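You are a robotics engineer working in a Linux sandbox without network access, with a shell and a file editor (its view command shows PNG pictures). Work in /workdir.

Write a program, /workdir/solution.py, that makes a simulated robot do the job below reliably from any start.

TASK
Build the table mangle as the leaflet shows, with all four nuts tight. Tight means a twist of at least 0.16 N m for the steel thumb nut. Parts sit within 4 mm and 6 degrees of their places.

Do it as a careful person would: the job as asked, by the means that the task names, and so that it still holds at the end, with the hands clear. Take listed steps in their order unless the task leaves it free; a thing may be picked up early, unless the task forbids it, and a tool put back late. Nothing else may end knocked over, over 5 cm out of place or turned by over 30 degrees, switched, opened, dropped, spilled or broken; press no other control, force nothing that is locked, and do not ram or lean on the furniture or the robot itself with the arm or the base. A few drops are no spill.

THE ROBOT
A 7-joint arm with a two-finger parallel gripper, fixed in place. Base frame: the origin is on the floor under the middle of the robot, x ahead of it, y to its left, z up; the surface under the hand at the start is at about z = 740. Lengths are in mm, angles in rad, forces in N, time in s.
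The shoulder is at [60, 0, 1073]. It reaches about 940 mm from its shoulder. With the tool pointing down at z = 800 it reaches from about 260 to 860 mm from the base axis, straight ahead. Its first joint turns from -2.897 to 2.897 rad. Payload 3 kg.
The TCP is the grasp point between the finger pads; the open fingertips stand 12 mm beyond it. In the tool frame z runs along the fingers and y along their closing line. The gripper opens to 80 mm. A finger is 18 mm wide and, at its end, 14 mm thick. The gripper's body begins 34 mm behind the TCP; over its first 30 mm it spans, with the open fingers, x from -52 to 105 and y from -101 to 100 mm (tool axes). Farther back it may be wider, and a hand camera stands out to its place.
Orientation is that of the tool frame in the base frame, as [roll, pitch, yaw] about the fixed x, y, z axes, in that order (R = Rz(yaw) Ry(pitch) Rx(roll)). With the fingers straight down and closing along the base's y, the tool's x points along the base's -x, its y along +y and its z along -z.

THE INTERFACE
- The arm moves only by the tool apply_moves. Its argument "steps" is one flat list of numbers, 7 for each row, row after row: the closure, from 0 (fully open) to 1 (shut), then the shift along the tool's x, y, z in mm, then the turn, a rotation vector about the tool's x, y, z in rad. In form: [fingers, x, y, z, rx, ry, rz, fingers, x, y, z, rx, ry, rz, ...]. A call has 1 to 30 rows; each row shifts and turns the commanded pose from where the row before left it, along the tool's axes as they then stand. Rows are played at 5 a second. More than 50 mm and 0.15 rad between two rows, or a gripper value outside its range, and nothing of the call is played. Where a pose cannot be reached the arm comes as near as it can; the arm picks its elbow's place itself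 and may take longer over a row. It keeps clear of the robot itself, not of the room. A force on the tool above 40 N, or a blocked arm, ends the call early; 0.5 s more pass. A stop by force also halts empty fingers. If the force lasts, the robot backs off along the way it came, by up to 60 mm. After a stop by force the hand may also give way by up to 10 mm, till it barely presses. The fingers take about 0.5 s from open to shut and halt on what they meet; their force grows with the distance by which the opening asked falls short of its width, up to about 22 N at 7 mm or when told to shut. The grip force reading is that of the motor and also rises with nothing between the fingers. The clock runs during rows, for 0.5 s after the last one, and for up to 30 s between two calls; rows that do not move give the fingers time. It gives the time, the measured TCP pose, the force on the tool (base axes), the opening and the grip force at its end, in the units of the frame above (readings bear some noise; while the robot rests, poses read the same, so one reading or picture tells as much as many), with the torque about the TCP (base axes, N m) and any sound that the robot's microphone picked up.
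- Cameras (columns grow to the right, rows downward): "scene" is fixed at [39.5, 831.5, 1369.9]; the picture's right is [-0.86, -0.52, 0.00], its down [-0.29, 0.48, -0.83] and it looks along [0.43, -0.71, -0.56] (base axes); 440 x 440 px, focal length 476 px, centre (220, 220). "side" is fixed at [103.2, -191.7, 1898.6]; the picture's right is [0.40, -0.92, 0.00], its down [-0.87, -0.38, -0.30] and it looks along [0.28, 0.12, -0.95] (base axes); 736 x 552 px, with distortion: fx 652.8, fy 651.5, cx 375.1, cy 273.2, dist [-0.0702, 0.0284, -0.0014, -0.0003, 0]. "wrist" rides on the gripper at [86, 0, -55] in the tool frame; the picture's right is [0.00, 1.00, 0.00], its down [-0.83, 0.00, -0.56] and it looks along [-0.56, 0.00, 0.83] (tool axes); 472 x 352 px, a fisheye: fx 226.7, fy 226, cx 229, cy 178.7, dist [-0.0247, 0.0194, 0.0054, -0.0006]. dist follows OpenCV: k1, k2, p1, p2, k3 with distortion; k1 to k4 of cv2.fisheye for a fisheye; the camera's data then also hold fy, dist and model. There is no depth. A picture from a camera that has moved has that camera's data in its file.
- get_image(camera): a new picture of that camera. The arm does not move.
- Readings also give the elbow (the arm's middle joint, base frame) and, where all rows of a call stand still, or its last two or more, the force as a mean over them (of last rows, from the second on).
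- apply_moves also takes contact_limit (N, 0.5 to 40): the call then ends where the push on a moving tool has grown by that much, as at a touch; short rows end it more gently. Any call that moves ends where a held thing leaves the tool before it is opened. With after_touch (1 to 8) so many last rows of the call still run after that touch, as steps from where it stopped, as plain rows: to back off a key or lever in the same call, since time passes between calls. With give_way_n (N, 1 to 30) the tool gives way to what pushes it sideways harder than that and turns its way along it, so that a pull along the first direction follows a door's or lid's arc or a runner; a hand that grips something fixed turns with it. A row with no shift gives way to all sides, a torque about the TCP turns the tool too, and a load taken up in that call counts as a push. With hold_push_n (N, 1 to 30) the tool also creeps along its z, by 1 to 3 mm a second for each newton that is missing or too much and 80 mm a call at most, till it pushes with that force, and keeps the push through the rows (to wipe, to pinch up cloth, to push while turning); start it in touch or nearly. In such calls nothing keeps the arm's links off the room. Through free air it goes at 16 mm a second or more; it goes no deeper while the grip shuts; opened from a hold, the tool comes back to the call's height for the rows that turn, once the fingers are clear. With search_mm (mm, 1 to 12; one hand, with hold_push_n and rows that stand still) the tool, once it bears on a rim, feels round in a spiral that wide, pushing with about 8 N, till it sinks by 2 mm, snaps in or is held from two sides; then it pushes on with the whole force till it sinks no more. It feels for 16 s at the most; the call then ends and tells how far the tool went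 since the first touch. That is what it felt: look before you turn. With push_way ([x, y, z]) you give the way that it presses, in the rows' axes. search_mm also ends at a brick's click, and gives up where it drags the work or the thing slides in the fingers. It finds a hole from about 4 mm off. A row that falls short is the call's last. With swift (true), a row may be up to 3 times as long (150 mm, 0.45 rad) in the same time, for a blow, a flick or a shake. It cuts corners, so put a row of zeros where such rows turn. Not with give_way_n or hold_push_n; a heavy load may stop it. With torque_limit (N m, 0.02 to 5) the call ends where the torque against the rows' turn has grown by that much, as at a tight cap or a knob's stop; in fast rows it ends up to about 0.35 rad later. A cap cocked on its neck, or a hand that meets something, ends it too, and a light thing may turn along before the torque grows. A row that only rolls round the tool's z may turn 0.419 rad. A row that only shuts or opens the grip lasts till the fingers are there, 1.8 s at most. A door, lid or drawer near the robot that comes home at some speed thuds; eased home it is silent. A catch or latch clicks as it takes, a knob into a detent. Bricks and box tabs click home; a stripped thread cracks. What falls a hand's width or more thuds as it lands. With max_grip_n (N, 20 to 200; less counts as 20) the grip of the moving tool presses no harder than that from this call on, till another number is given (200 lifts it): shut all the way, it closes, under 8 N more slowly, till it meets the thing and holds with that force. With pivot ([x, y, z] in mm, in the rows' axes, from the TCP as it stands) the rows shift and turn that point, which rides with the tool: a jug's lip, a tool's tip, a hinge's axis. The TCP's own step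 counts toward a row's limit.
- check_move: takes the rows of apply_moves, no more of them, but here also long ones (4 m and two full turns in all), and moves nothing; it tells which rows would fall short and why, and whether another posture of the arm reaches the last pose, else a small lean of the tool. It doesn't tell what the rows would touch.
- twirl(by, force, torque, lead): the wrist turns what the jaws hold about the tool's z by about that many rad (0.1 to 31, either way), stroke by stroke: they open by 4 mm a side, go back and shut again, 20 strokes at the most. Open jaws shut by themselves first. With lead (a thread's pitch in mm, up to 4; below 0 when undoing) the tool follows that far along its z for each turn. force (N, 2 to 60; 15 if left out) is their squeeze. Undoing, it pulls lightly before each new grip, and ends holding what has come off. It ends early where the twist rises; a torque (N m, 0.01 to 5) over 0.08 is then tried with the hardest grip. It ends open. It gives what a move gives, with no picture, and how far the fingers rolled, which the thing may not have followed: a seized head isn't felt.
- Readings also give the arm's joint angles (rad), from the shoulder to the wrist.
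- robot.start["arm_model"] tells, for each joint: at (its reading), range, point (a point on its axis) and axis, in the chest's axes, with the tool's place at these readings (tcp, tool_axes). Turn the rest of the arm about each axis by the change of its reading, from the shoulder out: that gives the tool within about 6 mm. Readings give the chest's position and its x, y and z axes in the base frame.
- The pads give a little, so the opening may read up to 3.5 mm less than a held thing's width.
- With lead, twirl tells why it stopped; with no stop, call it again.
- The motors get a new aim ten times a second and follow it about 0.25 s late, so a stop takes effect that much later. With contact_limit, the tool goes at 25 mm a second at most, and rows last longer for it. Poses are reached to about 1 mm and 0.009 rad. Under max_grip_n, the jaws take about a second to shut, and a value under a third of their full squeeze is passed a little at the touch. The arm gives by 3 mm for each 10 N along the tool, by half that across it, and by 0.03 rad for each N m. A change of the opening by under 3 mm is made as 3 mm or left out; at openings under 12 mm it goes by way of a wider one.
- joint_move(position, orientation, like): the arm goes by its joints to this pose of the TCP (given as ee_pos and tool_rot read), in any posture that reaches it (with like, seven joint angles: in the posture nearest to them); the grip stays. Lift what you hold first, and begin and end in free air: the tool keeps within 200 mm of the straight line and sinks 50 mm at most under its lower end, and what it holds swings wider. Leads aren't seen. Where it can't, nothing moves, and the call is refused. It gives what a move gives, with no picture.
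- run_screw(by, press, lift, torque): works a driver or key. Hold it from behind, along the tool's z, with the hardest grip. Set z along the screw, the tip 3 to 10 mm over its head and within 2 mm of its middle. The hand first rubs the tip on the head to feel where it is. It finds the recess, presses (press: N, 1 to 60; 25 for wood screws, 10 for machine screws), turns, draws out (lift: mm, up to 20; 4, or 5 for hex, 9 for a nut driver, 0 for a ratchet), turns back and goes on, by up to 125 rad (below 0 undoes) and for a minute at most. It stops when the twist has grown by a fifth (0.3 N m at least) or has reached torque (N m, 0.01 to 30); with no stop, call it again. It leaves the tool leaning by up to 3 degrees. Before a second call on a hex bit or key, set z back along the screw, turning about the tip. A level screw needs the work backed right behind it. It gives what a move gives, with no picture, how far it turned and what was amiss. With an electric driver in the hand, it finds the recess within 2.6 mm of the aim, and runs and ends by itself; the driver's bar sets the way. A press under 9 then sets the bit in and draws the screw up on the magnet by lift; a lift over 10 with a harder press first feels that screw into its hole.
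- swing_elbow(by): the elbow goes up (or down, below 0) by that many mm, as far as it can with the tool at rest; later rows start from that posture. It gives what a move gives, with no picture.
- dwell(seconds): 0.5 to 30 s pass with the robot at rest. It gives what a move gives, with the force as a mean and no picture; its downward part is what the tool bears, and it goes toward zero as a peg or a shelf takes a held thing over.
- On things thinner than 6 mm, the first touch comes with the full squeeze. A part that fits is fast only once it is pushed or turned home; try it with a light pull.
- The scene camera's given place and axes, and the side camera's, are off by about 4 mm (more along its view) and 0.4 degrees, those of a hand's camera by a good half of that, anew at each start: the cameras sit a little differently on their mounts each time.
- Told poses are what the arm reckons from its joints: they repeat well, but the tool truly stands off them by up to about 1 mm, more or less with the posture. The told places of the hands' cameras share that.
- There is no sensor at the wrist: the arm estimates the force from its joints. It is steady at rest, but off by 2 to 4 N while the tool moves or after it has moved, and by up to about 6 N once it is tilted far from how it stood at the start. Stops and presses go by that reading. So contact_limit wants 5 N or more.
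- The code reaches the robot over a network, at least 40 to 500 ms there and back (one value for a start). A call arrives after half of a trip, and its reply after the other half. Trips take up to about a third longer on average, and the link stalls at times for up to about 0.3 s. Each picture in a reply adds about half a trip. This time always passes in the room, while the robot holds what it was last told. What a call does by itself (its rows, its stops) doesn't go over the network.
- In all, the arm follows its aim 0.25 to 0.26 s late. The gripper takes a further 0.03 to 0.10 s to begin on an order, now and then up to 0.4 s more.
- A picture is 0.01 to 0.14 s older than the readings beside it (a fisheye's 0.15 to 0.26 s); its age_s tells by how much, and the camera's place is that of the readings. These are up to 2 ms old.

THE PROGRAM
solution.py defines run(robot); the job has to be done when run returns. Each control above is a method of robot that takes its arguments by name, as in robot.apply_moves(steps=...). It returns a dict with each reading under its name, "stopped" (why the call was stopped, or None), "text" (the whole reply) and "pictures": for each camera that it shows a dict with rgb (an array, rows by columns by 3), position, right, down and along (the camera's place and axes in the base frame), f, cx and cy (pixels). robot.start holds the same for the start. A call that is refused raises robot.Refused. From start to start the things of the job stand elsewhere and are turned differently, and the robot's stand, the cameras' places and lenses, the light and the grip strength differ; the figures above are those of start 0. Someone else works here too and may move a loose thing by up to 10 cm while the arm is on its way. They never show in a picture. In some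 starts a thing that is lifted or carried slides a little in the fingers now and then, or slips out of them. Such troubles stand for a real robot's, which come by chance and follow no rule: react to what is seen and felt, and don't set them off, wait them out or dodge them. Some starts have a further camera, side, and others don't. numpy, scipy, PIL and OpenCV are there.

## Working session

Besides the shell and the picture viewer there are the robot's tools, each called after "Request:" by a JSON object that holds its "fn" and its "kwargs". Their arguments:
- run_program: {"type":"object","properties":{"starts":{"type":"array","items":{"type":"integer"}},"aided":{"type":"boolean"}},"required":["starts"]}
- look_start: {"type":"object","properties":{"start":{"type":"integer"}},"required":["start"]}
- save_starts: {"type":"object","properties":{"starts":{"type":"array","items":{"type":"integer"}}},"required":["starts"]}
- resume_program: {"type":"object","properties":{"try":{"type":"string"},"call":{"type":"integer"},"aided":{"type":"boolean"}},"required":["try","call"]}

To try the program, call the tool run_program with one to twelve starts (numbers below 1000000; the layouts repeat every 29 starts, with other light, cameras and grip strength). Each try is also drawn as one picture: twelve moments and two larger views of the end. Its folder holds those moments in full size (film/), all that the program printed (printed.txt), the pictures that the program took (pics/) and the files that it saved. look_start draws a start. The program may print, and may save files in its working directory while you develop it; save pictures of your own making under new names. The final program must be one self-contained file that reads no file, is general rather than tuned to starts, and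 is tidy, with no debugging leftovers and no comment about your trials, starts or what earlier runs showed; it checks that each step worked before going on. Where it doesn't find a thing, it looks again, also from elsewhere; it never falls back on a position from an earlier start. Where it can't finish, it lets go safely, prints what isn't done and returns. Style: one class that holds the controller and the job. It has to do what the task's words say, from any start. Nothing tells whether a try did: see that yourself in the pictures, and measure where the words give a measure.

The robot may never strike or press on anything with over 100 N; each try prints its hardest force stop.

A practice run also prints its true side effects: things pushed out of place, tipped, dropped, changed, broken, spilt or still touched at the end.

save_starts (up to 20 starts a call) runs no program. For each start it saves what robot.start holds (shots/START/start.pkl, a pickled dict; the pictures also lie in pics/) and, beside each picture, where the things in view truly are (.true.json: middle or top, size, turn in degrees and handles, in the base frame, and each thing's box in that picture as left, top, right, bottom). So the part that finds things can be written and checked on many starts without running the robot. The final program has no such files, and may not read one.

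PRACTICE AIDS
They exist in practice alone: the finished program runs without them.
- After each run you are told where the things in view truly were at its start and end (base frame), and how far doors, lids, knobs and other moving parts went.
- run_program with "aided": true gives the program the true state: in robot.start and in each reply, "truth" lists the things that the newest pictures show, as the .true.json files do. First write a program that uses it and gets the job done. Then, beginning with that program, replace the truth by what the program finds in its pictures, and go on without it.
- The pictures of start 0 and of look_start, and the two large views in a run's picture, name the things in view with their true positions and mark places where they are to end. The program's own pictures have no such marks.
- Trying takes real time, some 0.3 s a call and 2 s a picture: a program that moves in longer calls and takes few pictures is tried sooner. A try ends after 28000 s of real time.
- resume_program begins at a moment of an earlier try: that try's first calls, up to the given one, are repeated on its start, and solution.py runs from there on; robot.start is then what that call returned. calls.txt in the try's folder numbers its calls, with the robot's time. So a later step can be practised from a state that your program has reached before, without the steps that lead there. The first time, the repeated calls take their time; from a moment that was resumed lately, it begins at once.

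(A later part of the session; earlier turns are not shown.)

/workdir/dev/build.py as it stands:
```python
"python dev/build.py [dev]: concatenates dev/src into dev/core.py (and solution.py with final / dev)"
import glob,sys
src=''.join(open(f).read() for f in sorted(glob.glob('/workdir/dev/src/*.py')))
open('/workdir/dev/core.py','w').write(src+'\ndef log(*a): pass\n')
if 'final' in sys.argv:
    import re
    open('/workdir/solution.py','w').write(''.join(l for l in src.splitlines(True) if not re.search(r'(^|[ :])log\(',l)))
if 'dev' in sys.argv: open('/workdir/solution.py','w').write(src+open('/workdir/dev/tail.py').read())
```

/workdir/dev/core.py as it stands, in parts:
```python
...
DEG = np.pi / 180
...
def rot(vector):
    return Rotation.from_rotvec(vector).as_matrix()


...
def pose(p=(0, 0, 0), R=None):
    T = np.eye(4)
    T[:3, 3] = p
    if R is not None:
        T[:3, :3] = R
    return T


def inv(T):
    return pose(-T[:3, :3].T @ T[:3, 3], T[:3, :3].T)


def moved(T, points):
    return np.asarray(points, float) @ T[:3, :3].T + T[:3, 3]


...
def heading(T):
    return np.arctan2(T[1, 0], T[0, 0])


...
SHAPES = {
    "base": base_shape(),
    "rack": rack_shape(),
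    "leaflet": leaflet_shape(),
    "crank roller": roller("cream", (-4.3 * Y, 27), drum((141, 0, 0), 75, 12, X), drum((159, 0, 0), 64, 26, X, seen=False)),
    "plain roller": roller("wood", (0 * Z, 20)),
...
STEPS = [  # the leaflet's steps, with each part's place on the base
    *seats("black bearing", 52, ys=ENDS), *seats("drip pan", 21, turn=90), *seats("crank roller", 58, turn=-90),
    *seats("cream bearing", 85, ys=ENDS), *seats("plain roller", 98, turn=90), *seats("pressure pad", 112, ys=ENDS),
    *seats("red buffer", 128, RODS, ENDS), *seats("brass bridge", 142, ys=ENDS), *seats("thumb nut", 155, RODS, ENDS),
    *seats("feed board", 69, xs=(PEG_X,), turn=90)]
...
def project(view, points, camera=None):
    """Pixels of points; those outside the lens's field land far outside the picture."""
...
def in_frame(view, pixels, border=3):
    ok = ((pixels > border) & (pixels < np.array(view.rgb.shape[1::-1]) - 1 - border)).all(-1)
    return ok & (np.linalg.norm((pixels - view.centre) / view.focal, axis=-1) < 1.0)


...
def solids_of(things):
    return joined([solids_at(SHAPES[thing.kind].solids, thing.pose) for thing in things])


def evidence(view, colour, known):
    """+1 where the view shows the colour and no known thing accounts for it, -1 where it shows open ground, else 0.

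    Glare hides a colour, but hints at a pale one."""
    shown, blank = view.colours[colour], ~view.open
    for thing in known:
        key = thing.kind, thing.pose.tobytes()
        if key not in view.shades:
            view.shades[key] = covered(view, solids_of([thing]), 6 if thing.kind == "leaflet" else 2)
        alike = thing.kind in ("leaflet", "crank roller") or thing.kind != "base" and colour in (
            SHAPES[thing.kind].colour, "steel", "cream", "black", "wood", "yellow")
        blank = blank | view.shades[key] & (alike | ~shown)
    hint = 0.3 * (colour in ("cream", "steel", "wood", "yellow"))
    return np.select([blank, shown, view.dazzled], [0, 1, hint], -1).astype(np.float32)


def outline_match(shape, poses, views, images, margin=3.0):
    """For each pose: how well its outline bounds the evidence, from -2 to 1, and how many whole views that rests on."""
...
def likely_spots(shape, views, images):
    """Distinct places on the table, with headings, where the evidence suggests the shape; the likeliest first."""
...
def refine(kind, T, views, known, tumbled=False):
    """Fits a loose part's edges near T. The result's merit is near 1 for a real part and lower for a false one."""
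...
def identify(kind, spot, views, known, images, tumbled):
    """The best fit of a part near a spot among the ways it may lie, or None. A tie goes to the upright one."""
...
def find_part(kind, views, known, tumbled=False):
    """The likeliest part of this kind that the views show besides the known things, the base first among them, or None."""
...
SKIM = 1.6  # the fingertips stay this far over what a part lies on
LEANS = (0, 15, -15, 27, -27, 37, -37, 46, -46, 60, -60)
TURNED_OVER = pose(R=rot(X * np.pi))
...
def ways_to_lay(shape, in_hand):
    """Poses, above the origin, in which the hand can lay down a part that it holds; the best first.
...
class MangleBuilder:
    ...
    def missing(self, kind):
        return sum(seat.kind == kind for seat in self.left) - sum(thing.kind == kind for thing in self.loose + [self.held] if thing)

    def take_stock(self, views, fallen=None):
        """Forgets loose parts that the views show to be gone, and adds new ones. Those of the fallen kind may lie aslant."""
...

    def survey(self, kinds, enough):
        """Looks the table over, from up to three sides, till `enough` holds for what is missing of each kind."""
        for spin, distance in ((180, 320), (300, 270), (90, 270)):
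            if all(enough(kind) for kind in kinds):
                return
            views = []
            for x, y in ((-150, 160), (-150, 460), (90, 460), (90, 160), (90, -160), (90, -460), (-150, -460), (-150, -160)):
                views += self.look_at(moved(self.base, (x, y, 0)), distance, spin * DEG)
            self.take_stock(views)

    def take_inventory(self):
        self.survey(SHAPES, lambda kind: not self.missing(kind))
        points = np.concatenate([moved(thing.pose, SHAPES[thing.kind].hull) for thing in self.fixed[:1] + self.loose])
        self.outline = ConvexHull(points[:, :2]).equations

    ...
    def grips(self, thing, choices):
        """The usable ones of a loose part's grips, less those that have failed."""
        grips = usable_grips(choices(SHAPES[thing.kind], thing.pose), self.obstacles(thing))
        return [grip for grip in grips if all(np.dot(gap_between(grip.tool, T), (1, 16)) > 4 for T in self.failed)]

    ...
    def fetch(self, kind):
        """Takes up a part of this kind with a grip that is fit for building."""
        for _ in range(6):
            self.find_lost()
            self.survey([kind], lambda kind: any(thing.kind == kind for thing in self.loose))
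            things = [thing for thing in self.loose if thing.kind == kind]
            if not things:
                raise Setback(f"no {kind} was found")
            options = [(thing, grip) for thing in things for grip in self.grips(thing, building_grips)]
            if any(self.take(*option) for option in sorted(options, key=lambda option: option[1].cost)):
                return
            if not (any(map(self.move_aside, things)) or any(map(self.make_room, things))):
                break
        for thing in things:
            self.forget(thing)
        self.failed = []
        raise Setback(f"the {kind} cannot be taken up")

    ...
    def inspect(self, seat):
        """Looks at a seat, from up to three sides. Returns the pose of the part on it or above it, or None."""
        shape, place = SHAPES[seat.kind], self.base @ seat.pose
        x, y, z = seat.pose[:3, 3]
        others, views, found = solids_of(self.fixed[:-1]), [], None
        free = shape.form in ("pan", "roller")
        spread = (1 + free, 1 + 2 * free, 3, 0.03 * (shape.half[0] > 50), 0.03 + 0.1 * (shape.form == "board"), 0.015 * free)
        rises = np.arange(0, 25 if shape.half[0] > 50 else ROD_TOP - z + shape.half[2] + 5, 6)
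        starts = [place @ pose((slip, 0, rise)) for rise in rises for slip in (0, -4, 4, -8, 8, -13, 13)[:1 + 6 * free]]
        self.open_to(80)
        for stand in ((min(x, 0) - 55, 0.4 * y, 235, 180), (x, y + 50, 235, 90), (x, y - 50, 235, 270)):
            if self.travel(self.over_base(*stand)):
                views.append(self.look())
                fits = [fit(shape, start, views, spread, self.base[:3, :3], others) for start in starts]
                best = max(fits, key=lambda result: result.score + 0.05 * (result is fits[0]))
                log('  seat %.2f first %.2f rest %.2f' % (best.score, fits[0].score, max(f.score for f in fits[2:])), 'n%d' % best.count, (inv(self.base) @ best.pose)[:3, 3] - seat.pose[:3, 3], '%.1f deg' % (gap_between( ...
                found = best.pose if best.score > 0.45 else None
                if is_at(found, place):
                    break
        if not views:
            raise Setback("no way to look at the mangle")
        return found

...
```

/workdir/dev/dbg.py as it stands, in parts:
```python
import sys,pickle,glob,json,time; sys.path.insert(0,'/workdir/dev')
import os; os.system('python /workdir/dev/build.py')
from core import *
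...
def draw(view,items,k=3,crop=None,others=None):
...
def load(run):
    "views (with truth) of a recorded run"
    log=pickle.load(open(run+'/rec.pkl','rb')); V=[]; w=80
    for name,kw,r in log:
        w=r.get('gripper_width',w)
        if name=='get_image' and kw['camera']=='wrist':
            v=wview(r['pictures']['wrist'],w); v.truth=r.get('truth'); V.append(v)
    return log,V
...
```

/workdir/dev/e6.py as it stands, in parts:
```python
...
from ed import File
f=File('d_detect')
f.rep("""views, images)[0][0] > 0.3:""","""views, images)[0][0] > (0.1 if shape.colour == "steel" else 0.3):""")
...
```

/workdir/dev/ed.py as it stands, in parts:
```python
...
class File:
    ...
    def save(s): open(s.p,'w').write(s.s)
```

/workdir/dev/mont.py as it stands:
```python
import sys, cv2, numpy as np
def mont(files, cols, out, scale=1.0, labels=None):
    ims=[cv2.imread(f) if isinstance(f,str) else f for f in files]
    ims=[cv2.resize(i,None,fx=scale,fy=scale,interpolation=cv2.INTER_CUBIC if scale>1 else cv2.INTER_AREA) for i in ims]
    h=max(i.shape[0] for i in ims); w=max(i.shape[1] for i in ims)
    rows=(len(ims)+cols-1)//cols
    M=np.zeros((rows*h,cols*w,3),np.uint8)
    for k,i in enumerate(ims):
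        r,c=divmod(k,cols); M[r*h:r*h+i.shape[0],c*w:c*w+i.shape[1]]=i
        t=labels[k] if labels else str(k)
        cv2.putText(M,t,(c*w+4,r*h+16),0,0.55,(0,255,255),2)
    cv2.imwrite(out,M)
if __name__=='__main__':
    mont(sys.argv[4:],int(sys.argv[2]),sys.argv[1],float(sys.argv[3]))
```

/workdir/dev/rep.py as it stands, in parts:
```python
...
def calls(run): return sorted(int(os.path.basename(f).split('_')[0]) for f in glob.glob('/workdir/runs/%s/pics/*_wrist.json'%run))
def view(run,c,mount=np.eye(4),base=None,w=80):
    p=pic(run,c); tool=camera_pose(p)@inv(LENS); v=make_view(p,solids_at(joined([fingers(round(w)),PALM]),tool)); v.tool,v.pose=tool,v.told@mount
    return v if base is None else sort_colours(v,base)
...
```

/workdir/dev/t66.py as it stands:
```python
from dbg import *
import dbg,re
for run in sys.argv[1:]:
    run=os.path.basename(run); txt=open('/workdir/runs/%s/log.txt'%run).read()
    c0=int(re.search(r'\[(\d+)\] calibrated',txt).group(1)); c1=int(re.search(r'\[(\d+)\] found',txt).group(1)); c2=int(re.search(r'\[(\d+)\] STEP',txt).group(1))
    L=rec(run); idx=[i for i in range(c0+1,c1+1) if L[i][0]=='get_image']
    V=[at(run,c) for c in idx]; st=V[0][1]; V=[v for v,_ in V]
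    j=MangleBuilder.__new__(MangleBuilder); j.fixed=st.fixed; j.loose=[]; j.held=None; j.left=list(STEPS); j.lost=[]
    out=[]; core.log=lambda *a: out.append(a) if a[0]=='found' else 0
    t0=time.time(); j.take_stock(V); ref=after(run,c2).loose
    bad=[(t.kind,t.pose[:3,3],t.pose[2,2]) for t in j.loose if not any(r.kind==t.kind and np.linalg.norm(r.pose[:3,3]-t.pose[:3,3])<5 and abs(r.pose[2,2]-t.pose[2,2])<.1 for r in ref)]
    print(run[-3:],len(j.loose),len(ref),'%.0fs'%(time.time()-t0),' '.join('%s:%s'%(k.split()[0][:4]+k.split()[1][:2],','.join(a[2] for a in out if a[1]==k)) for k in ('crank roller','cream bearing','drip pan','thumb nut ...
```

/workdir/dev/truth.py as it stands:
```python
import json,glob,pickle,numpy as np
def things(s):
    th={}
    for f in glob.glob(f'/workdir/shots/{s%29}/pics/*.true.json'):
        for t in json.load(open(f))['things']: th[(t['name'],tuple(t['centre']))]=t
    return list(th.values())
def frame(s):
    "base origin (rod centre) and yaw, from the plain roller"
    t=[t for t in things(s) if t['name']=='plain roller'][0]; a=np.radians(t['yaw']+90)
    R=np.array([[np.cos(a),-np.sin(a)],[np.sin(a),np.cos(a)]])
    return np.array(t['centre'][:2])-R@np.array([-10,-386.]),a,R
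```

View /tmp/m.png

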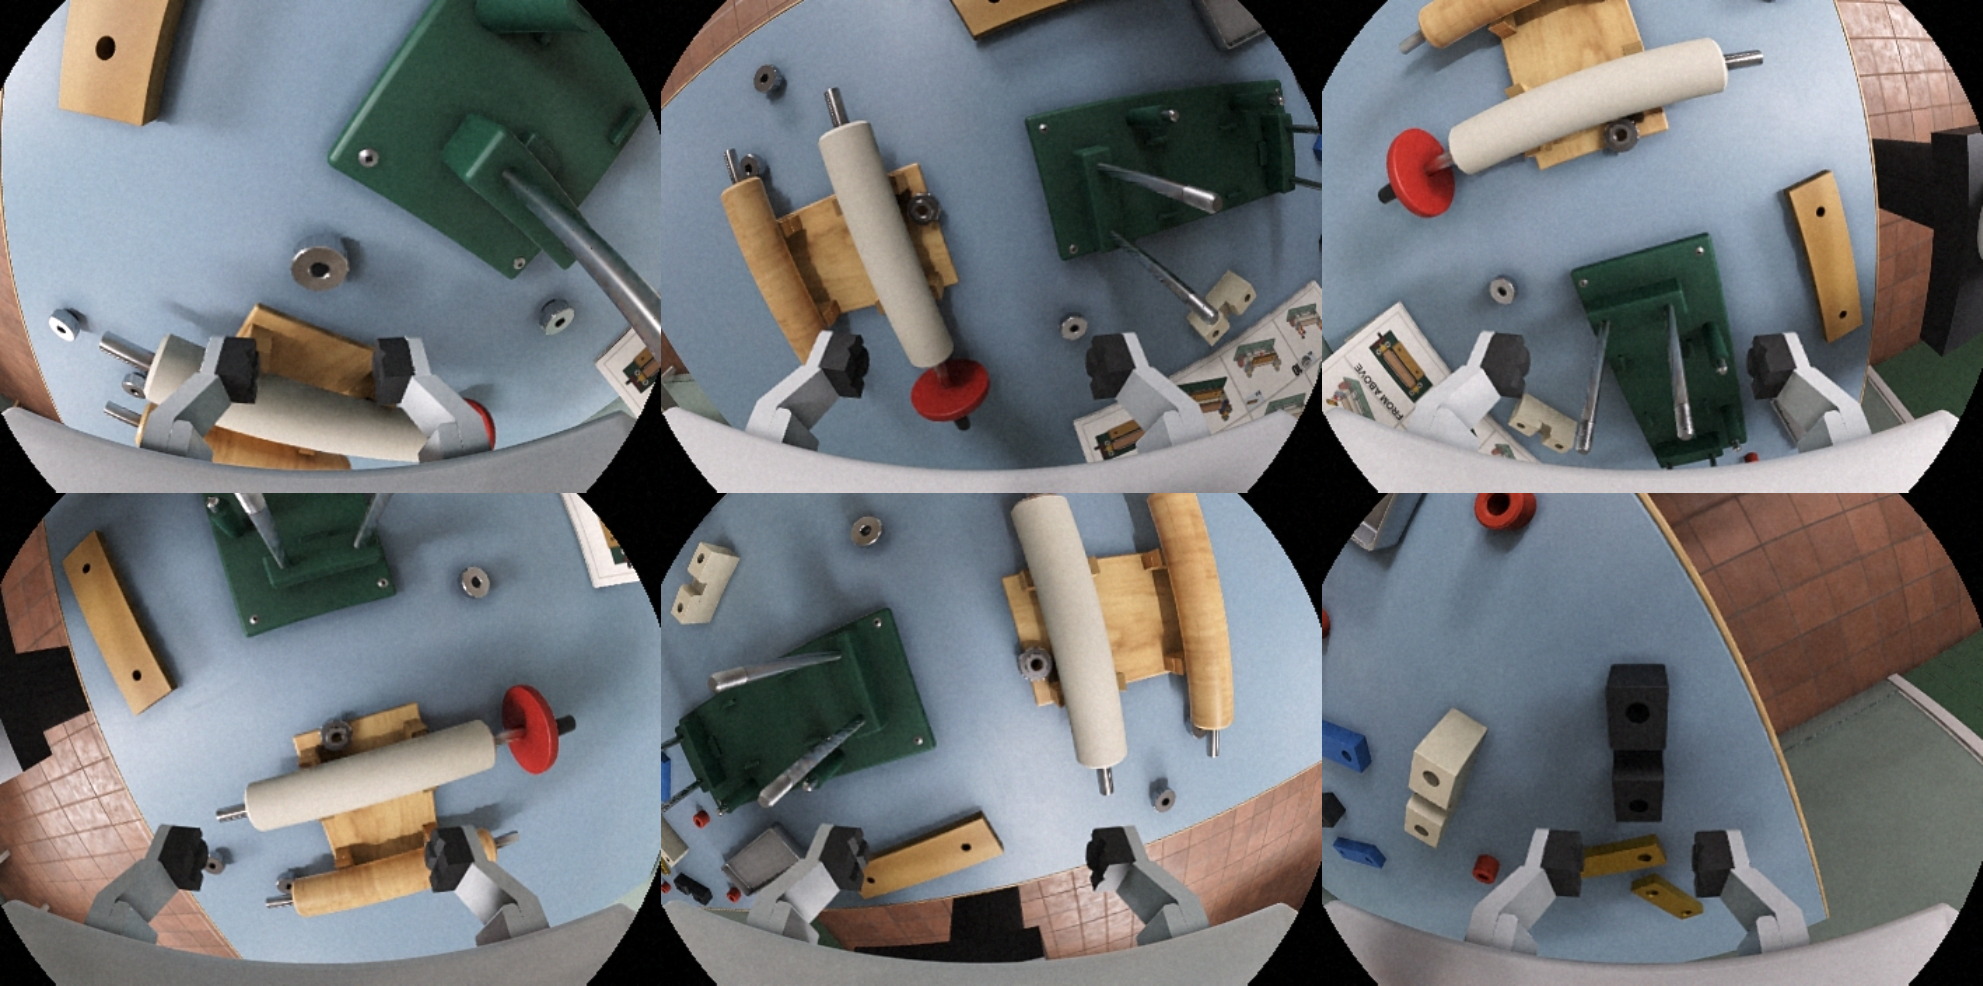

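```bash
cd /workdir; cat > dev/t85.py <<'E'
from rep import *
run='046_start495'
j=MangleBuilder.__new__(MangleBuilder); vars(j).update(pickle.load(open('/tmp/%s.pkl'%run,'rb')))
rack=[t for t in j.fixed if t.kind=='rack'][0]
rows=[]
for c in (105,109,113,119,665,668,671,674,677,680,683,686):
    v=view(run,c,j.mount,j.base); p=project(v,rack.pose[:3,3]+(0,-40,-40))
    if not in_frame(v,p,30): continue
    x,y=np.clip(p-70,0,(472-140,352-140)).astype(int)
    a=draw(v,[(SHAPES['rack'],rack.pose)],k=3)[3*y:3*y+420,3*x:3*x+420]
    m=np.zeros(v.rgb.shape,np.uint8); m[v.colours['steel']]=(255,255,255); m[v.colours['steel']&v.colours['cream']]=(0,200,255); m[v.colours['steel']&v.colours['black']]=(255,100,0)
    m[v.colours['yellow']]=(0,90,120)
    rows.append(np.vstack([a,cv2.resize(m[y:y+140,x:x+140],None,fx=3,fy=3,interpolation=0)])); print(c)
rows=rows[:5]
cv2.imwrite('/tmp/m.png',np.hstack(rows))
E
python dev/t85.py
```

```text
105
109
113
119
665
680
686
```

View /tmp/m.png

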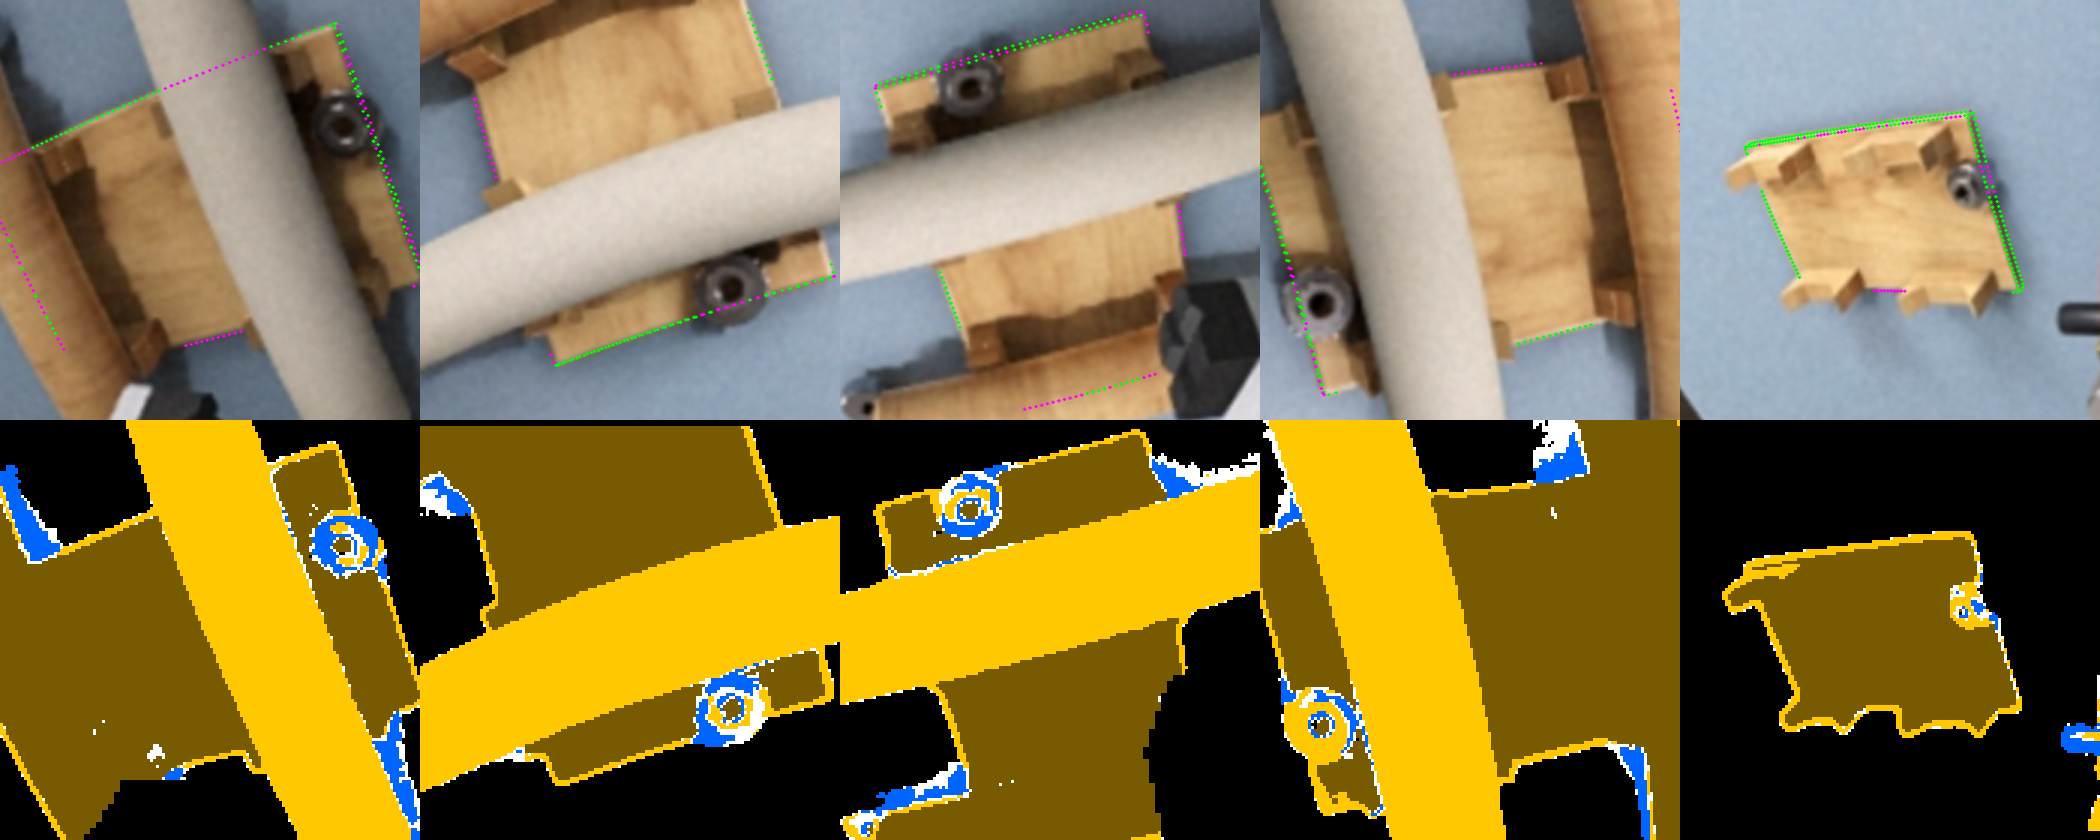

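```bash
cd /workdir; cat > /tmp/e1.py <<'E'
import sys; sys.path.insert(0,'/workdir/dev'); from ed import File
f=File('d_detect')
f.rep('''        alike = thing.kind in ("leaflet", "crank roller") or thing.kind != "base" and colour in (
            SHAPES[thing.kind].colour, "steel", "cream", "black", "wood", "yellow")
        blank = blank | view.shades[key] & (alike | ~shown)
''','''        blank = blank | view.shades[key] & (may_pass_for(thing.kind, colour) | ~shown)
''')
f.rep('''def evidence(view, colour, known):''','''def may_pass_for(kind, colour):
    """Whether some of a thing of this kind, or its shadow, may show in this colour."""
    if kind == "base" or (kind, colour) == ("rack", "steel"):
        return False
    return kind in ("leaflet", "crank roller") or colour in (SHAPES[kind].colour, "steel", "cream", "black", "wood", "yellow")


def evidence(view, colour, known):''')
f.save()
f=File('f_grips')
f.rep('LEANS = (0, 15, -15, 27,','LEANS = (0, 7, -7, 15, -15, 27,')
f.save()
f=File('g_job')
f.rep('''    def survey(self, kinds, enough):
        """Looks the table over, from up to three sides, till `enough` holds for what is missing of each kind."""
        for spin, distance in ((180, 320), (300, 270), (90, 270)):
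            if all(enough(kind) for kind in kinds):
                return
''','''    def survey(self, enough, fallen=None):
        """Looks the table over, from up to three sides, till enough has been found."""
        for spin, distance in ((180, 320), (300, 270), (90, 270)):
            if enough():
                return
''')
f.rep('''distance, spin * DEG)
            self.take_stock(views)
''','''distance, spin * DEG)
            self.take_stock(views, fallen)
''')
f.rep('self.survey(SHAPES, lambda kind: not self.missing(kind))','self.survey(lambda: not any(map(self.missing, SHAPES)))')
f.rep('self.survey([kind], lambda kind: any(thing.kind == kind for thing in self.loose))','self.survey(lambda: any(thing.kind == kind for thing in self.loose), kind)')
f.rep('''                found = best.pose if best.score > 0.45 else None
''','''                images = [evidence(view, shape.colour, self.fixed[:-1]) for view in views]
                match = outline_match(shape, best.pose[None], views, images)[0][0]
                found = best.pose if best.score > max(0.45, 0.48 - 0.25 * match) else None
''')
f.save()
E
python /tmp/e1.py; python dev/build.py dev; cat > dev/t86.py <<'E'
from rep import *
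run='046_start495'
def fresh():
    j=MangleBuilder.__new__(MangleBuilder); vars(j).update(pickle.load(open('/tmp/%s.pkl'%run,'rb'))); return j
core.log=lambda *a: print(*a)
j=fresh(); j.loose=[t for t in j.loose if not (t.kind=='thumb nut' and abs(t.pose[0,3]-543)<5) and not (t.kind=='pressure pad' and t.pose[0,3]>700)]
j.left=[s for i,s in enumerate(STEPS) if not (s.kind=='pressure pad' and s.pose[1,3]>0)]
keep=list(j.loose)
for C in ((105,109),(105,109,113),(105,109,113,119)):
    j.loose=list(keep); t0=time.time(); j.take_stock([view(run,c,j.mount,j.base) for c in C],'thumb nut'); print(C,time.time()-t0)
nut=j.loose[-1]; print(nut.kind,moved(inv([t for t in j.fixed if t.kind=='rack'][0].pose),nut.pose[:3,3]))
print(len(j.grips(nut,other_grips)))
j=fresh(); j.loose=[]; j.fixed+=[Record(kind=s.kind,pose=j.base@s.pose) for s in STEPS[:-2]]; j.left=STEPS[-2:-1]
j.loose=[t for t in fresh().loose if t.kind=='feed board']; keep=list(j.loose)
A=[c for c in calls(run) if c>=665]
for i in range(3):
    C=A[8*i:8*i+8]; j.loose=list(keep); t0=time.time(); j.take_stock([view(run,c,j.mount,j.base) for c in C],'thumb nut'); print(C,time.time()-t0)
    if j.loose[-1].kind=='thumb nut':
        nut=j.loose[-1]; G=j.grips(nut,other_grips); print(len(G),[(round(g.cost,1),ways_to_lay(SHAPES[nut.kind], inv(g.tool) @ nut.pose)[0].turns) for g in G[:40]])
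E
python dev/t86.py
```

```text
found thumb nut 1.03 True [ 565.93 -197.44  756.98] [-0.19  0.53 -0.82]
(105, 109) 12.488619089126587
found thumb nut 0.98 True [ 565.71 -196.89  760.4 ] [-0.46  0.56 -0.69]
(105, 109, 113) 15.015864133834839
found thumb nut 1.04 True [ 565.78 -197.2   756.75] [-0.22  0.63 -0.75]
(105, 109, 113, 119) 19.977928400039673
thumb nut [-18.88  29.27 -27.33]
0
[665, 668, 671, 674, 677, 680, 683, 686] 19.916395902633667
[689, 692, 695, 698, 701, 704, 707, 710] 19.798401355743408
[713, 717, 720, 723, 726, 729, 732, 735] 20.702187299728394
```

```bash
cd /workdir; cat > dev/t87.py <<'E'
from rep import *
run='046_start495'
def fresh():
    j=MangleBuilder.__new__(MangleBuilder); vars(j).update(pickle.load(open('/tmp/%s.pkl'%run,'rb'))); return j
j=fresh(); j.loose=[t for t in j.loose if not (t.kind=='thumb nut' and abs(t.pose[0,3]-543)<5)]
V=[view(run,c,j.mount,j.base) for c in (105,109,113,119)]; known=j.fixed+j.loose; sh=SHAPES['thumb nut']
r=find_part('thumb nut',V,known,True); print(r.merit,r.score,r.count,r.pose[:3,3],r.pose[:3,2])
rows=[np.hstack([draw(v,[(sh,r.pose)],k=8,crop=50,others=solids_of(known)) for v in V])]
for T in (pose((565.7,-197,754))@TURNED_OVER,pose((565.7,-197,754))):
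    q=refine('thumb nut',T,V,known,True); print(q.merit,q.score,q.count,q.pose[:3,3],q.pose[:3,2])
    rows.append(np.hstack([draw(v,[(sh,q.pose)],k=8,crop=50,others=solids_of(known)) for v in V]))
cv2.imwrite('/tmp/m.png',np.vstack(rows))
E
python dev/t87.py
```

```text
1.03797774422751 0.6237695028146321 278.6414335111274 [ 565.78 -197.2   756.75] [ 0.12  0.65 -0.75]
1.1416303720528678 0.7423420320483289 268.7613578826399 [ 566.38 -195.58  754.61] [ 0.02 -0.02 -1.  ]
1.1427084767347921 0.7427600270181425 269.9732789555238 [ 566.4  -195.61  754.41] [ 0.02 -0.02 -1.  ]
```

View /tmp/m.png

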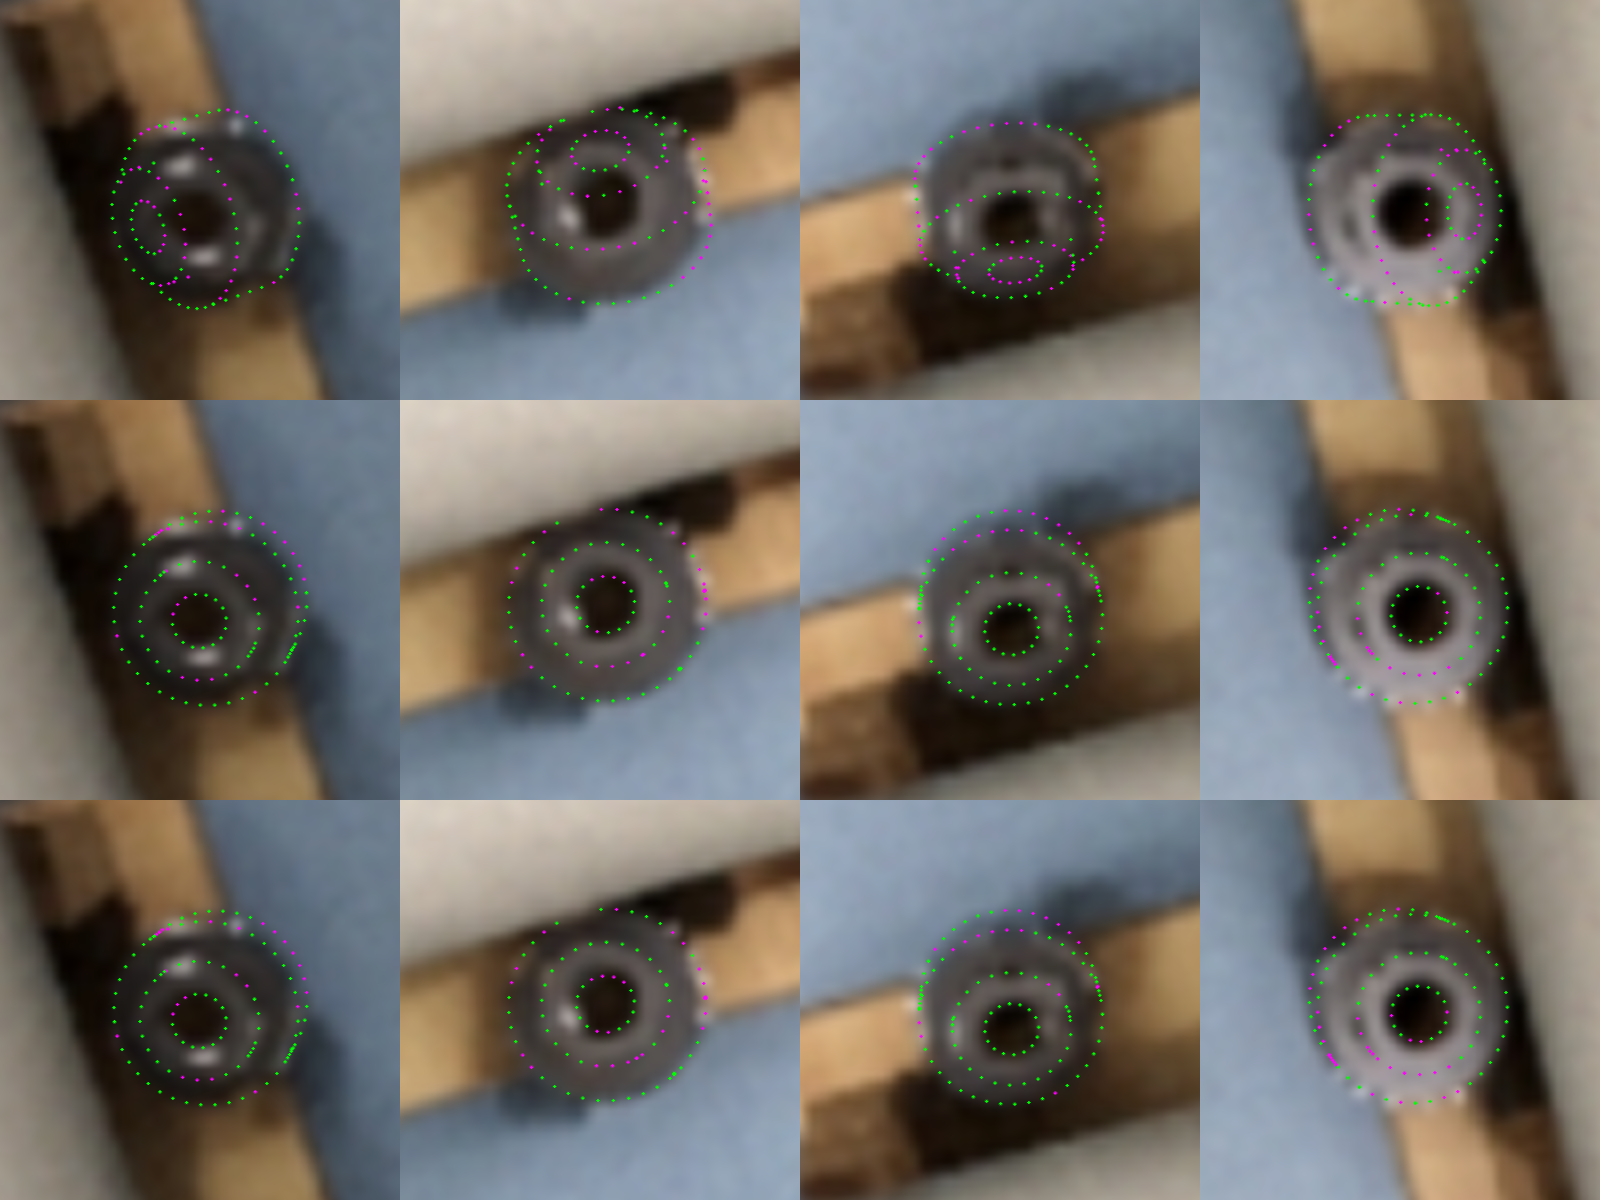

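```bash
cd /workdir; cat > /tmp/e2.py <<'E'
import sys; sys.path.insert(0,'/workdir/dev'); from ed import File
f=File('d_detect')
f.rep('''            fits += [refine(kind, pose(T[:3, 3], rot(Z * turn) @ T[:3, :3]), views, known, tumbled)
                     for turn in (0, np.pi)[:1 + (kind == "crank roller")]]
''','''            ways = [rot(Z * turn) @ T[:3, :3] for turn in (0, np.pi)[:1 + (kind == "crank roller")]]
            if tumbled and shape.form == "collar":  # its outline hardly tells its slant, and it may lie level on something
                ways.append(rot(Z * heading(T @ inv(rest))) @ rest[:3, :3])
            fits += [refine(kind, pose(T[:3, 3], R), views, known, tumbled) for R in ways]
''')
f.save()
E
python /tmp/e2.py; python dev/build.py dev; python dev/t86.py; cat > dev/t88.py <<'E'
from rep import *
run='046_start495'
def fresh():
    j=MangleBuilder.__new__(MangleBuilder); vars(j).update(pickle.load(open('/tmp/%s.pkl'%run,'rb'))); return j
j=fresh(); j.fixed+=[Record(kind=s.kind,pose=j.base@s.pose) for s in STEPS[:-2]]; known=j.fixed+[t for t in j.loose if t.kind=='feed board']
A=[c for c in calls(run) if c>=665]; sh=SHAPES['thumb nut']
for i in range(3):
    V=[view(run,c,j.mount,j.base) for c in A[8*i:8*i+8]]; images=[evidence(v,'steel',known) for v in V]
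    print([tuple(s[:2].round().tolist()) for s in itertools.islice(likely_spots(sh,V,images),12)])
    T=pose((566.4,-195.6,754.4))@TURNED_OVER
    q=refine('thumb nut',T,V,known,True); print(q.merit,q.score,q.count,q.pose[:3,3],q.pose[:3,2], outline_match(sh,T[None],V,images))
    q=identify('thumb nut',np.array([566,-196,0,0,0,0.]),V,known,images,True); print(q and (q.merit,q.score,q.count,q.pose[:3,3],q.pose[:3,2]))
E
python dev/t88.py
```

```text
found thumb nut 1.09 True [ 566.22 -195.43  755.67] [-0.02 -0.   -1.  ]
(105, 109) 5.861522197723389
found thumb nut 1.14 True [ 566.38 -195.36  756.19] [-0.03 -0.03 -1.  ]
(105, 109, 113) 16.59446883201599
found thumb nut 1.13 True [ 566.38 -195.36  755.43] [-0.02 -0.02 -1.  ]
(105, 109, 113, 119) 20.7388973236084
thumb nut [-18.27  31.1  -28.65]
0
found thumb nut 1.11 True [ 566.31 -196.17  753.14] [-0.03  0.02 -1.  ]
[665, 668, 671, 674, 677, 680, 683, 686] 20.50528836250305
41 [(np.float64(5.4), 2), (np.float64(5.4), 2), (np.float64(5.4), 2), (np.float64(5.4), 2), (np.float64(5.5), 2), (np.float64(6.3), 2), (np.float64(6.3), 2), (np.float64(6.3), 2), (np.float64(6.3), 2), (np.float64(6.4), 2), (np.float64(6.4), 2), (np.float64(6.4), 2), (np.float64(6.4), 2), (np.float64(6.4), 2), (np.float64(6.4), 2), (np.float64(6.4), 2), (np.float64(6.4), 2), (np.float64(7.0), 2), (np.float64(7.2), 2), (np.float64(7.2), 2), (np.float64(7.3), 2), (np.float64(7.3), 2), (np.float64(7.3), 2), (np.float64(7.3), 2), (np.float64(7.4), 2), (np.float64(7.4), 2), (np.float64(7.4), 2), (np.float64(7.6), 2), (np.float64(7.6), 2), (np.float64(7.6), 2), (np.float64(7.9), 2), (np.float64(8.0), 2), (np.float64(8.0), 2), (np.float64(8.1), 2), (np.float64(8.2), 2), (np.float64(8.2), 2), (np.float64(8.5), 2), (np.float64(8.5), 2), (np.float64(8.5), 2),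 (np.float64(9.0), 2)]
found thumb nut 1.07 True [ 565.87 -195.95  753.9 ] [ 0.01 -0.01 -1.  ]
[689, 692, 695, 698, 701, 704, 707, 710] 20.307608127593994
61 [(np.float64(4.4), 2), (np.float64(4.4), 2), (np.float64(4.7), 2), (np.float64(4.8), 2), (np.float64(4.8), 2), (np.float64(5.3), 2), (np.float64(5.3), 2), (np.float64(5.4), 2), (np.float64(5.4), 2), (np.float64(5.4), 2), (np.float64(5.4), 2), (np.float64(5.4), 2), (np.float64(5.6), 2), (np.float64(5.6), 2), (np.float64(5.7), 2), (np.float64(5.7), 2), (np.float64(5.8), 2), (np.float64(6.3), 2), (np.float64(6.3), 2), (np.float64(6.3), 2), (np.float64(6.4), 2), (np.float64(6.4), 2), (np.float64(6.4), 2), (np.float64(6.5), 2), (np.float64(6.5), 2), (np.float64(6.6), 2), (np.float64(6.6), 2), (np.float64(6.6), 2), (np.float64(6.6), 2), (np.float64(6.6), 2), (np.float64(6.6), 2), (np.float64(6.9), 2), (np.float64(6.9), 2), (np.float64(7.0), 2), (np.float64(7.2), 2), (np.float64(7.3), 2), (np.float64(7.3), 2), (np.float64(7.5), 2), (np.float64(7.5), 2), (np.float64(7.6), 2)]
found thumb nut 1.18 True [ 566.05 -196.08  753.65] [ 0.03 -0.02 -1.  ]
[713, 717, 720, 723, 726, 729, 732, 735] 17.517343282699585
57 [(np.float64(5.4), 2), (np.float64(5.5), 2), (np.float64(5.5), 2), (np.float64(5.6), 2), (np.float64(5.6), 2), (np.float64(6.3), 2), (np.float64(6.3), 2), (np.float64(6.3), 2), (np.float64(6.4), 2), (np.float64(6.4), 2), (np.float64(6.4), 2), (np.float64(6.4), 2), (np.float64(6.5), 2), (np.float64(6.5), 2), (np.float64(6.5), 2), (np.float64(6.5), 2), (np.float64(6.5), 2), (np.float64(6.6), 2), (np.float64(7.1), 2), (np.float64(7.2), 2), (np.float64(7.2), 2), (np.float64(7.3), 2), (np.float64(7.3), 2), (np.float64(7.4), 2), (np.float64(7.4), 2), (np.float64(7.4), 2), (np.float64(7.4), 2), (np.float64(7.4), 1), (np.float64(7.4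), 2), (np.float64(7.5), 1), (np.float64(7.6), 1), (np.float64(7.7), 1), (np.float64(7.9), 1), (np.float64(8.0), 2), (np.float64(8.0), 2), (np.float64(8.0), 2), (np.float64(8.0), 2), (np.float64(8.1), 2), (np.float64(8.3), 2), (np.float64(8.3), 2)]
[(530.0, -87.0), (569.0, -195.0), (533.0, 185.0), (859.0, 306.0), (641.0, -232.0), (636.0, 188.0), (642.0, -327.0), (530.0, -334.0), (642.0, -349.0), (639.0, 116.0), (925.0, -111.0), (528.0, -269.0)]
1.103333560337325 0.7422217082981718 208.93239078313553 [ 566.37 -196.12  753.62] [ 0.02  0.02 -1.  ] (array([0.83]), array([2.84]))
(np.float64(1.1126055442310072), np.float64(0.7477669826539968), np.float64(210.89409015950864), array([ 566.27, -196.12,  753.37]), array([ 0.01,  0.02, -1.  ]))
[(532.0, 187.0), (560.0, -193.0), (529.0, -336.0), (636.0, -87.0), (529.0, -231.0), (638.0, -48.0), (642.0, 186.0), (642.0, -351.0), (550.0, 76.0), (527.0, 128.0), (643.0, -227.0), (644.0, 50.0)]
1.0528503460604253 0.7788925774353014 211.56948765895697 [ 566.05 -195.82  754.26] [ 0.01 -0.   -1.  ] (array([0.63]), array([2.61]))
(np.float64(1.0543384085265934), np.float64(0.7813025569552381), np.float64(208.99002612714975), array([ 565.93, -195.92,  753.95]), array([ 0.02, -0.01, -1.  ]))
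[(571.0, -194.0), (555.0, -8.0), (634.0, 189.0), (529.0, -340.0), (556.0, 30.0), (532.0, 189.0), (584.0, 188.0), (634.0, -83.0), (638.0, 122.0), (601.0, -78.0), (529.0, -250.0), (528.0, -357.0)]
1.1738543971753628 0.7968450738751476 222.54742442607738 [ 566.08 -196.03  753.92] [ 0.    0.01 -1.  ] (array([0.84]), array([2.97]))
(np.float64(1.1875130020919045), np.float64(0.8106192463595637), np.float64(223.30285329129197), array([ 566.03, -196.09,  753.69]), array([-0.02,  0.03, -1.  ]))
```

```bash
cd /workdir; nproc; ls -d runs/0[3-4]*_start*/rec.pkl | xargs -n1 dirname | grep -v "^runs/04[0-5]" > /tmp/runs.txt; wc -l < /tmp/runs.txt; python dev/build.py dev; sed -i "s#^import os; os.system('python /workdir/dev/build.py')#import os; os.environ.get('NOBUILD') or os.system('python /workdir/dev/build.py')#" dev/dbg.py; export NOBUILD=1; time (cat /tmp/runs.txt | xargs -P 4 -n 3 timeout 550 python dev/t66.py 2>&1 | cut -c1-200 | tail -70)
```

```text
2
42
Traceback (most recent call last):
  File "/workdir/dev/t66.py", line 5, in <module>
    c0=int(re.search(r'\[(\d+)\] calibrated',txt).group(1)); c1=int(re.search(r'\[(\d+)\] found',txt).group(1)); c2=int(re.search(r'\[(\d+)\] STEP',txt).group(1))
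           ^^^^^^^^^^^^^^^^^^^^^^^^^^^^^^^^^^^^^^^^^^^^
AttributeError: 'NoneType' object has no attribute 'group'
434 20 20 67s cranro:1.13 creabe:1.15,1.19 drippa:1.06 thumnu:1.07,1.16,1.17,1.03 brasbr:1.30,1.29 feedbo:1.27 []
Traceback (most recent call last):
  File "/workdir/dev/t66.py", line 5, in <module>
    c0=int(re.search(r'\[(\d+)\] calibrated',txt).group(1)); c1=int(re.search(r'\[(\d+)\] found',txt).group(1)); c2=int(re.search(r'\[(\d+)\] STEP',txt).group(1))
           ^^^^^^^^^^^^^^^^^^^^^^^^^^^^^^^^^^^^^^^^^^^^
AttributeError: 'NoneType' object has no attribute 'group'
419 20 20 83s cranro:1.10 creabe:1.16,1.14 drippa:1.10 thumnu:1.20,1.07,1.04,1.03 brasbr:1.27,1.21 feedbo:1.33 []
427 20 20 84s cranro:1.16 creabe:1.16,1.01 drippa:0.92 thumnu:1.13,1.16,1.13,1.04 brasbr:1.20,1.26 feedbo:1.13 []
450 20 20 46s cranro:1.20 creabe:1.22,1.09 drippa:1.08 thumnu:1.24,1.16,1.17,1.11 brasbr:1.37,1.33 feedbo:1.37 []
438 20 20 136s cranro:1.16 creabe:1.13,0.97 drippa:1.02 thumnu:1.02,1.02,1.00,0.97 brasbr:1.30,1.29 feedbo:1.31 []
424 20 20 52s cranro:1.23 creabe:1.17,1.21 drippa:1.14 thumnu:1.18,1.24,1.18,1.11 brasbr:1.33,1.33 feedbo:1.35 []
428 20 20 79s cranro:1.16 creabe:1.21,1.01 drippa:1.02 thumnu:1.17,1.15,1.17,0.86 brasbr:1.28,1.31 feedbo:1.34 []
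441 20 20 41s cranro:1.23 creabe:1.15,1.06 drippa:1.10 thumnu:1.18,1.11,1.14,1.10 brasbr:1.36,1.34 feedbo:1.36 []
451 20 20 74s cranro:1.11 creabe:1.19,1.16 drippa:0.99 thumnu:1.16,1.15,1.12,1.05 brasbr:1.26,1.30 feedbo:1.18 []
425 20 20 59s cranro:1.19 creabe:1.08,1.12 drippa:1.06 thumnu:1.16,1.17,1.15,0.92 brasbr:1.29,1.30 feedbo:1.30 []
430 20 20 43s cranro:1.16 creabe:1.25,1.15 drippa:1.14 thumnu:1.24,1.25,1.20,1.24 brasbr:1.35,1.27 feedbo:1.30 []
455 20 20 41s cranro:1.22 creabe:1.17,1.25 drippa:1.14 thumnu:1.21,1.19,1.14,1.13 brasbr:1.31,1.28 feedbo:1.23 []
460 20 20 40s cranro:1.21 creabe:1.16,1.24 drippa:1.12 thumnu:1.25,1.19,1.26,1.13 brasbr:1.35,1.35 feedbo:1.28 []
445 20 20 89s cranro:1.11 creabe:0.92,0.91 drippa:0.84 thumnu:1.21,1.21,1.17,1.05 brasbr:1.25,1.14 feedbo:1.12 []
Traceback (most recent call last):
  File "/workdir/dev/t66.py", line 5, in <module>
    c0=int(re.search(r'\[(\d+)\] calibrated',txt).group(1)); c1=int(re.search(r'\[(\d+)\] found',txt).group(1)); c2=int(re.search(r'\[(\d+)\] STEP',txt).group(1))
           ^^^^^^^^^^^^^^^^^^^^^^^^^^^^^^^^^^^^^^^^^^^^
AttributeError: 'NoneType' object has no attribute 'group'
Traceback (most recent call last):
  File "/workdir/dev/t66.py", line 5, in <module>
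    c0=int(re.search(r'\[(\d+)\] calibrated',txt).group(1)); c1=int(re.search(r'\[(\d+)\] found',txt).group(1)); c2=int(re.search(r'\[(\d+)\] STEP',txt).group(1))
           ^^^^^^^^^^^^^^^^^^^^^^^^^^^^^^^^^^^^^^^^^^^^
AttributeError: 'NoneType' object has no attribute 'group'
452 20 20 93s cranro:1.14 creabe:1.13,1.05 drippa:0.98 thumnu:1.10,1.09,0.98,0.98 brasbr:1.24,1.24 feedbo:1.31 []
463 20 19 38s cranro:1.22 creabe:1.21,1.18 drippa:1.09 thumnu:1.21,1.16,1.22,1.14 brasbr:1.34,1.29 feedbo:1.33 [('drip pan', array([ 420.95, -181.09,  748.81]), np.float64(1.0))]
Traceback (most recent call last):
  File "/workdir/dev/t66.py", line 5, in <module>
    c0=int(re.search(r'\[(\d+)\] calibrated',txt).group(1)); c1=int(re.search(r'\[(\d+)\] found',txt).group(1)); c2=int(re.search(r'\[(\d+)\] STEP',txt).group(1))
           ^^^^^^^^^^^^^^^^^^^^^^^^^^^^^^^^^^^^^^^^^^^^
AttributeError: 'NoneType' object has no attribute 'group'
456 20 20 84s cranro:1.16 creabe:1.15,1.10 drippa:1.00 thumnu:1.11,1.08,1.06,1.05 brasbr:1.25,1.25 feedbo:1.09 []
470 20 20 41s cranro:1.25 creabe:1.17,1.07 drippa:1.18 thumnu:1.10,1.19,1.12,1.11 brasbr:1.38,1.37 feedbo:1.37 []
466 20 20 67s cranro:1.15 creabe:1.14,1.14 drippa:1.03 thumnu:1.17,1.20,1.06,1.02 brasbr:1.31,1.28 feedbo:1.35 []
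459 20 20 45s cranro:1.21 creabe:1.25,1.19 drippa:1.16 thumnu:1.24,1.23,1.14,1.25 brasbr:1.35,1.29 feedbo:1.34 []
471 20 20 41s cranro:1.23 creabe:1.17,1.22 drippa:1.13 thumnu:1.16,1.23,1.14,1.12 brasbr:1.33,1.33 feedbo:1.35 []
468 20 20 46s cranro:1.15 creabe:1.19,1.20 drippa:1.06 thumnu:1.13,1.16,1.11,1.09 brasbr:1.32,1.31 feedbo:1.24 []
474 20 20 103s cranro:1.17 creabe:1.12,0.96 drippa:0.94 thumnu:1.17,1.17,1.14,1.03 brasbr:1.34,1.26 feedbo:1.19 []
492 20 20 41s cranro:1.20 creabe:1.24,1.23 drippa:1.16 thumnu:1.14,1.24,1.21,1.13 brasbr:1.35,1.36 feedbo:1.33 []
469 20 20 42s cranro:1.12 creabe:1.15,1.13 drippa:1.11 thumnu:1.12,1.15,1.12,1.07 brasbr:1.27,1.26 feedbo:1.27 []
472 20 20 53s cranro:1.20 creabe:1.21,1.04 drippa:1.06 thumnu:1.19,1.17,1.09,1.09 brasbr:1.32,1.29 feedbo:1.34 []
479 20 20 46s cranro:1.18 creabe:1.11,1.04 drippa:1.06 thumnu:1.21,1.16,1.12,1.05 brasbr:1.31,1.24 feedbo:1.29 []
487 20 20 25s cranro:1.23 creabe:1.23,1.27 drippa:1.18 thumnu:1.25,1.27,1.21,1.21 brasbr:1.37,1.36 feedbo:1.37 []
484 20 20 20s cranro:1.17 creabe:1.15,1.18 drippa:1.06 thumnu:1.21,1.13,1.19,1.18 brasbr:1.31,1.18 feedbo:1.23 []
495 20 20 28s cranro:1.21 creabe:1.18,1.18 drippa:1.08 thumnu:1.23,1.22,1.16,0.96 brasbr:1.34,1.32 feedbo:1.36 []
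real	8m23.080s
user	16m9.806s
sys	0m10.789s
```

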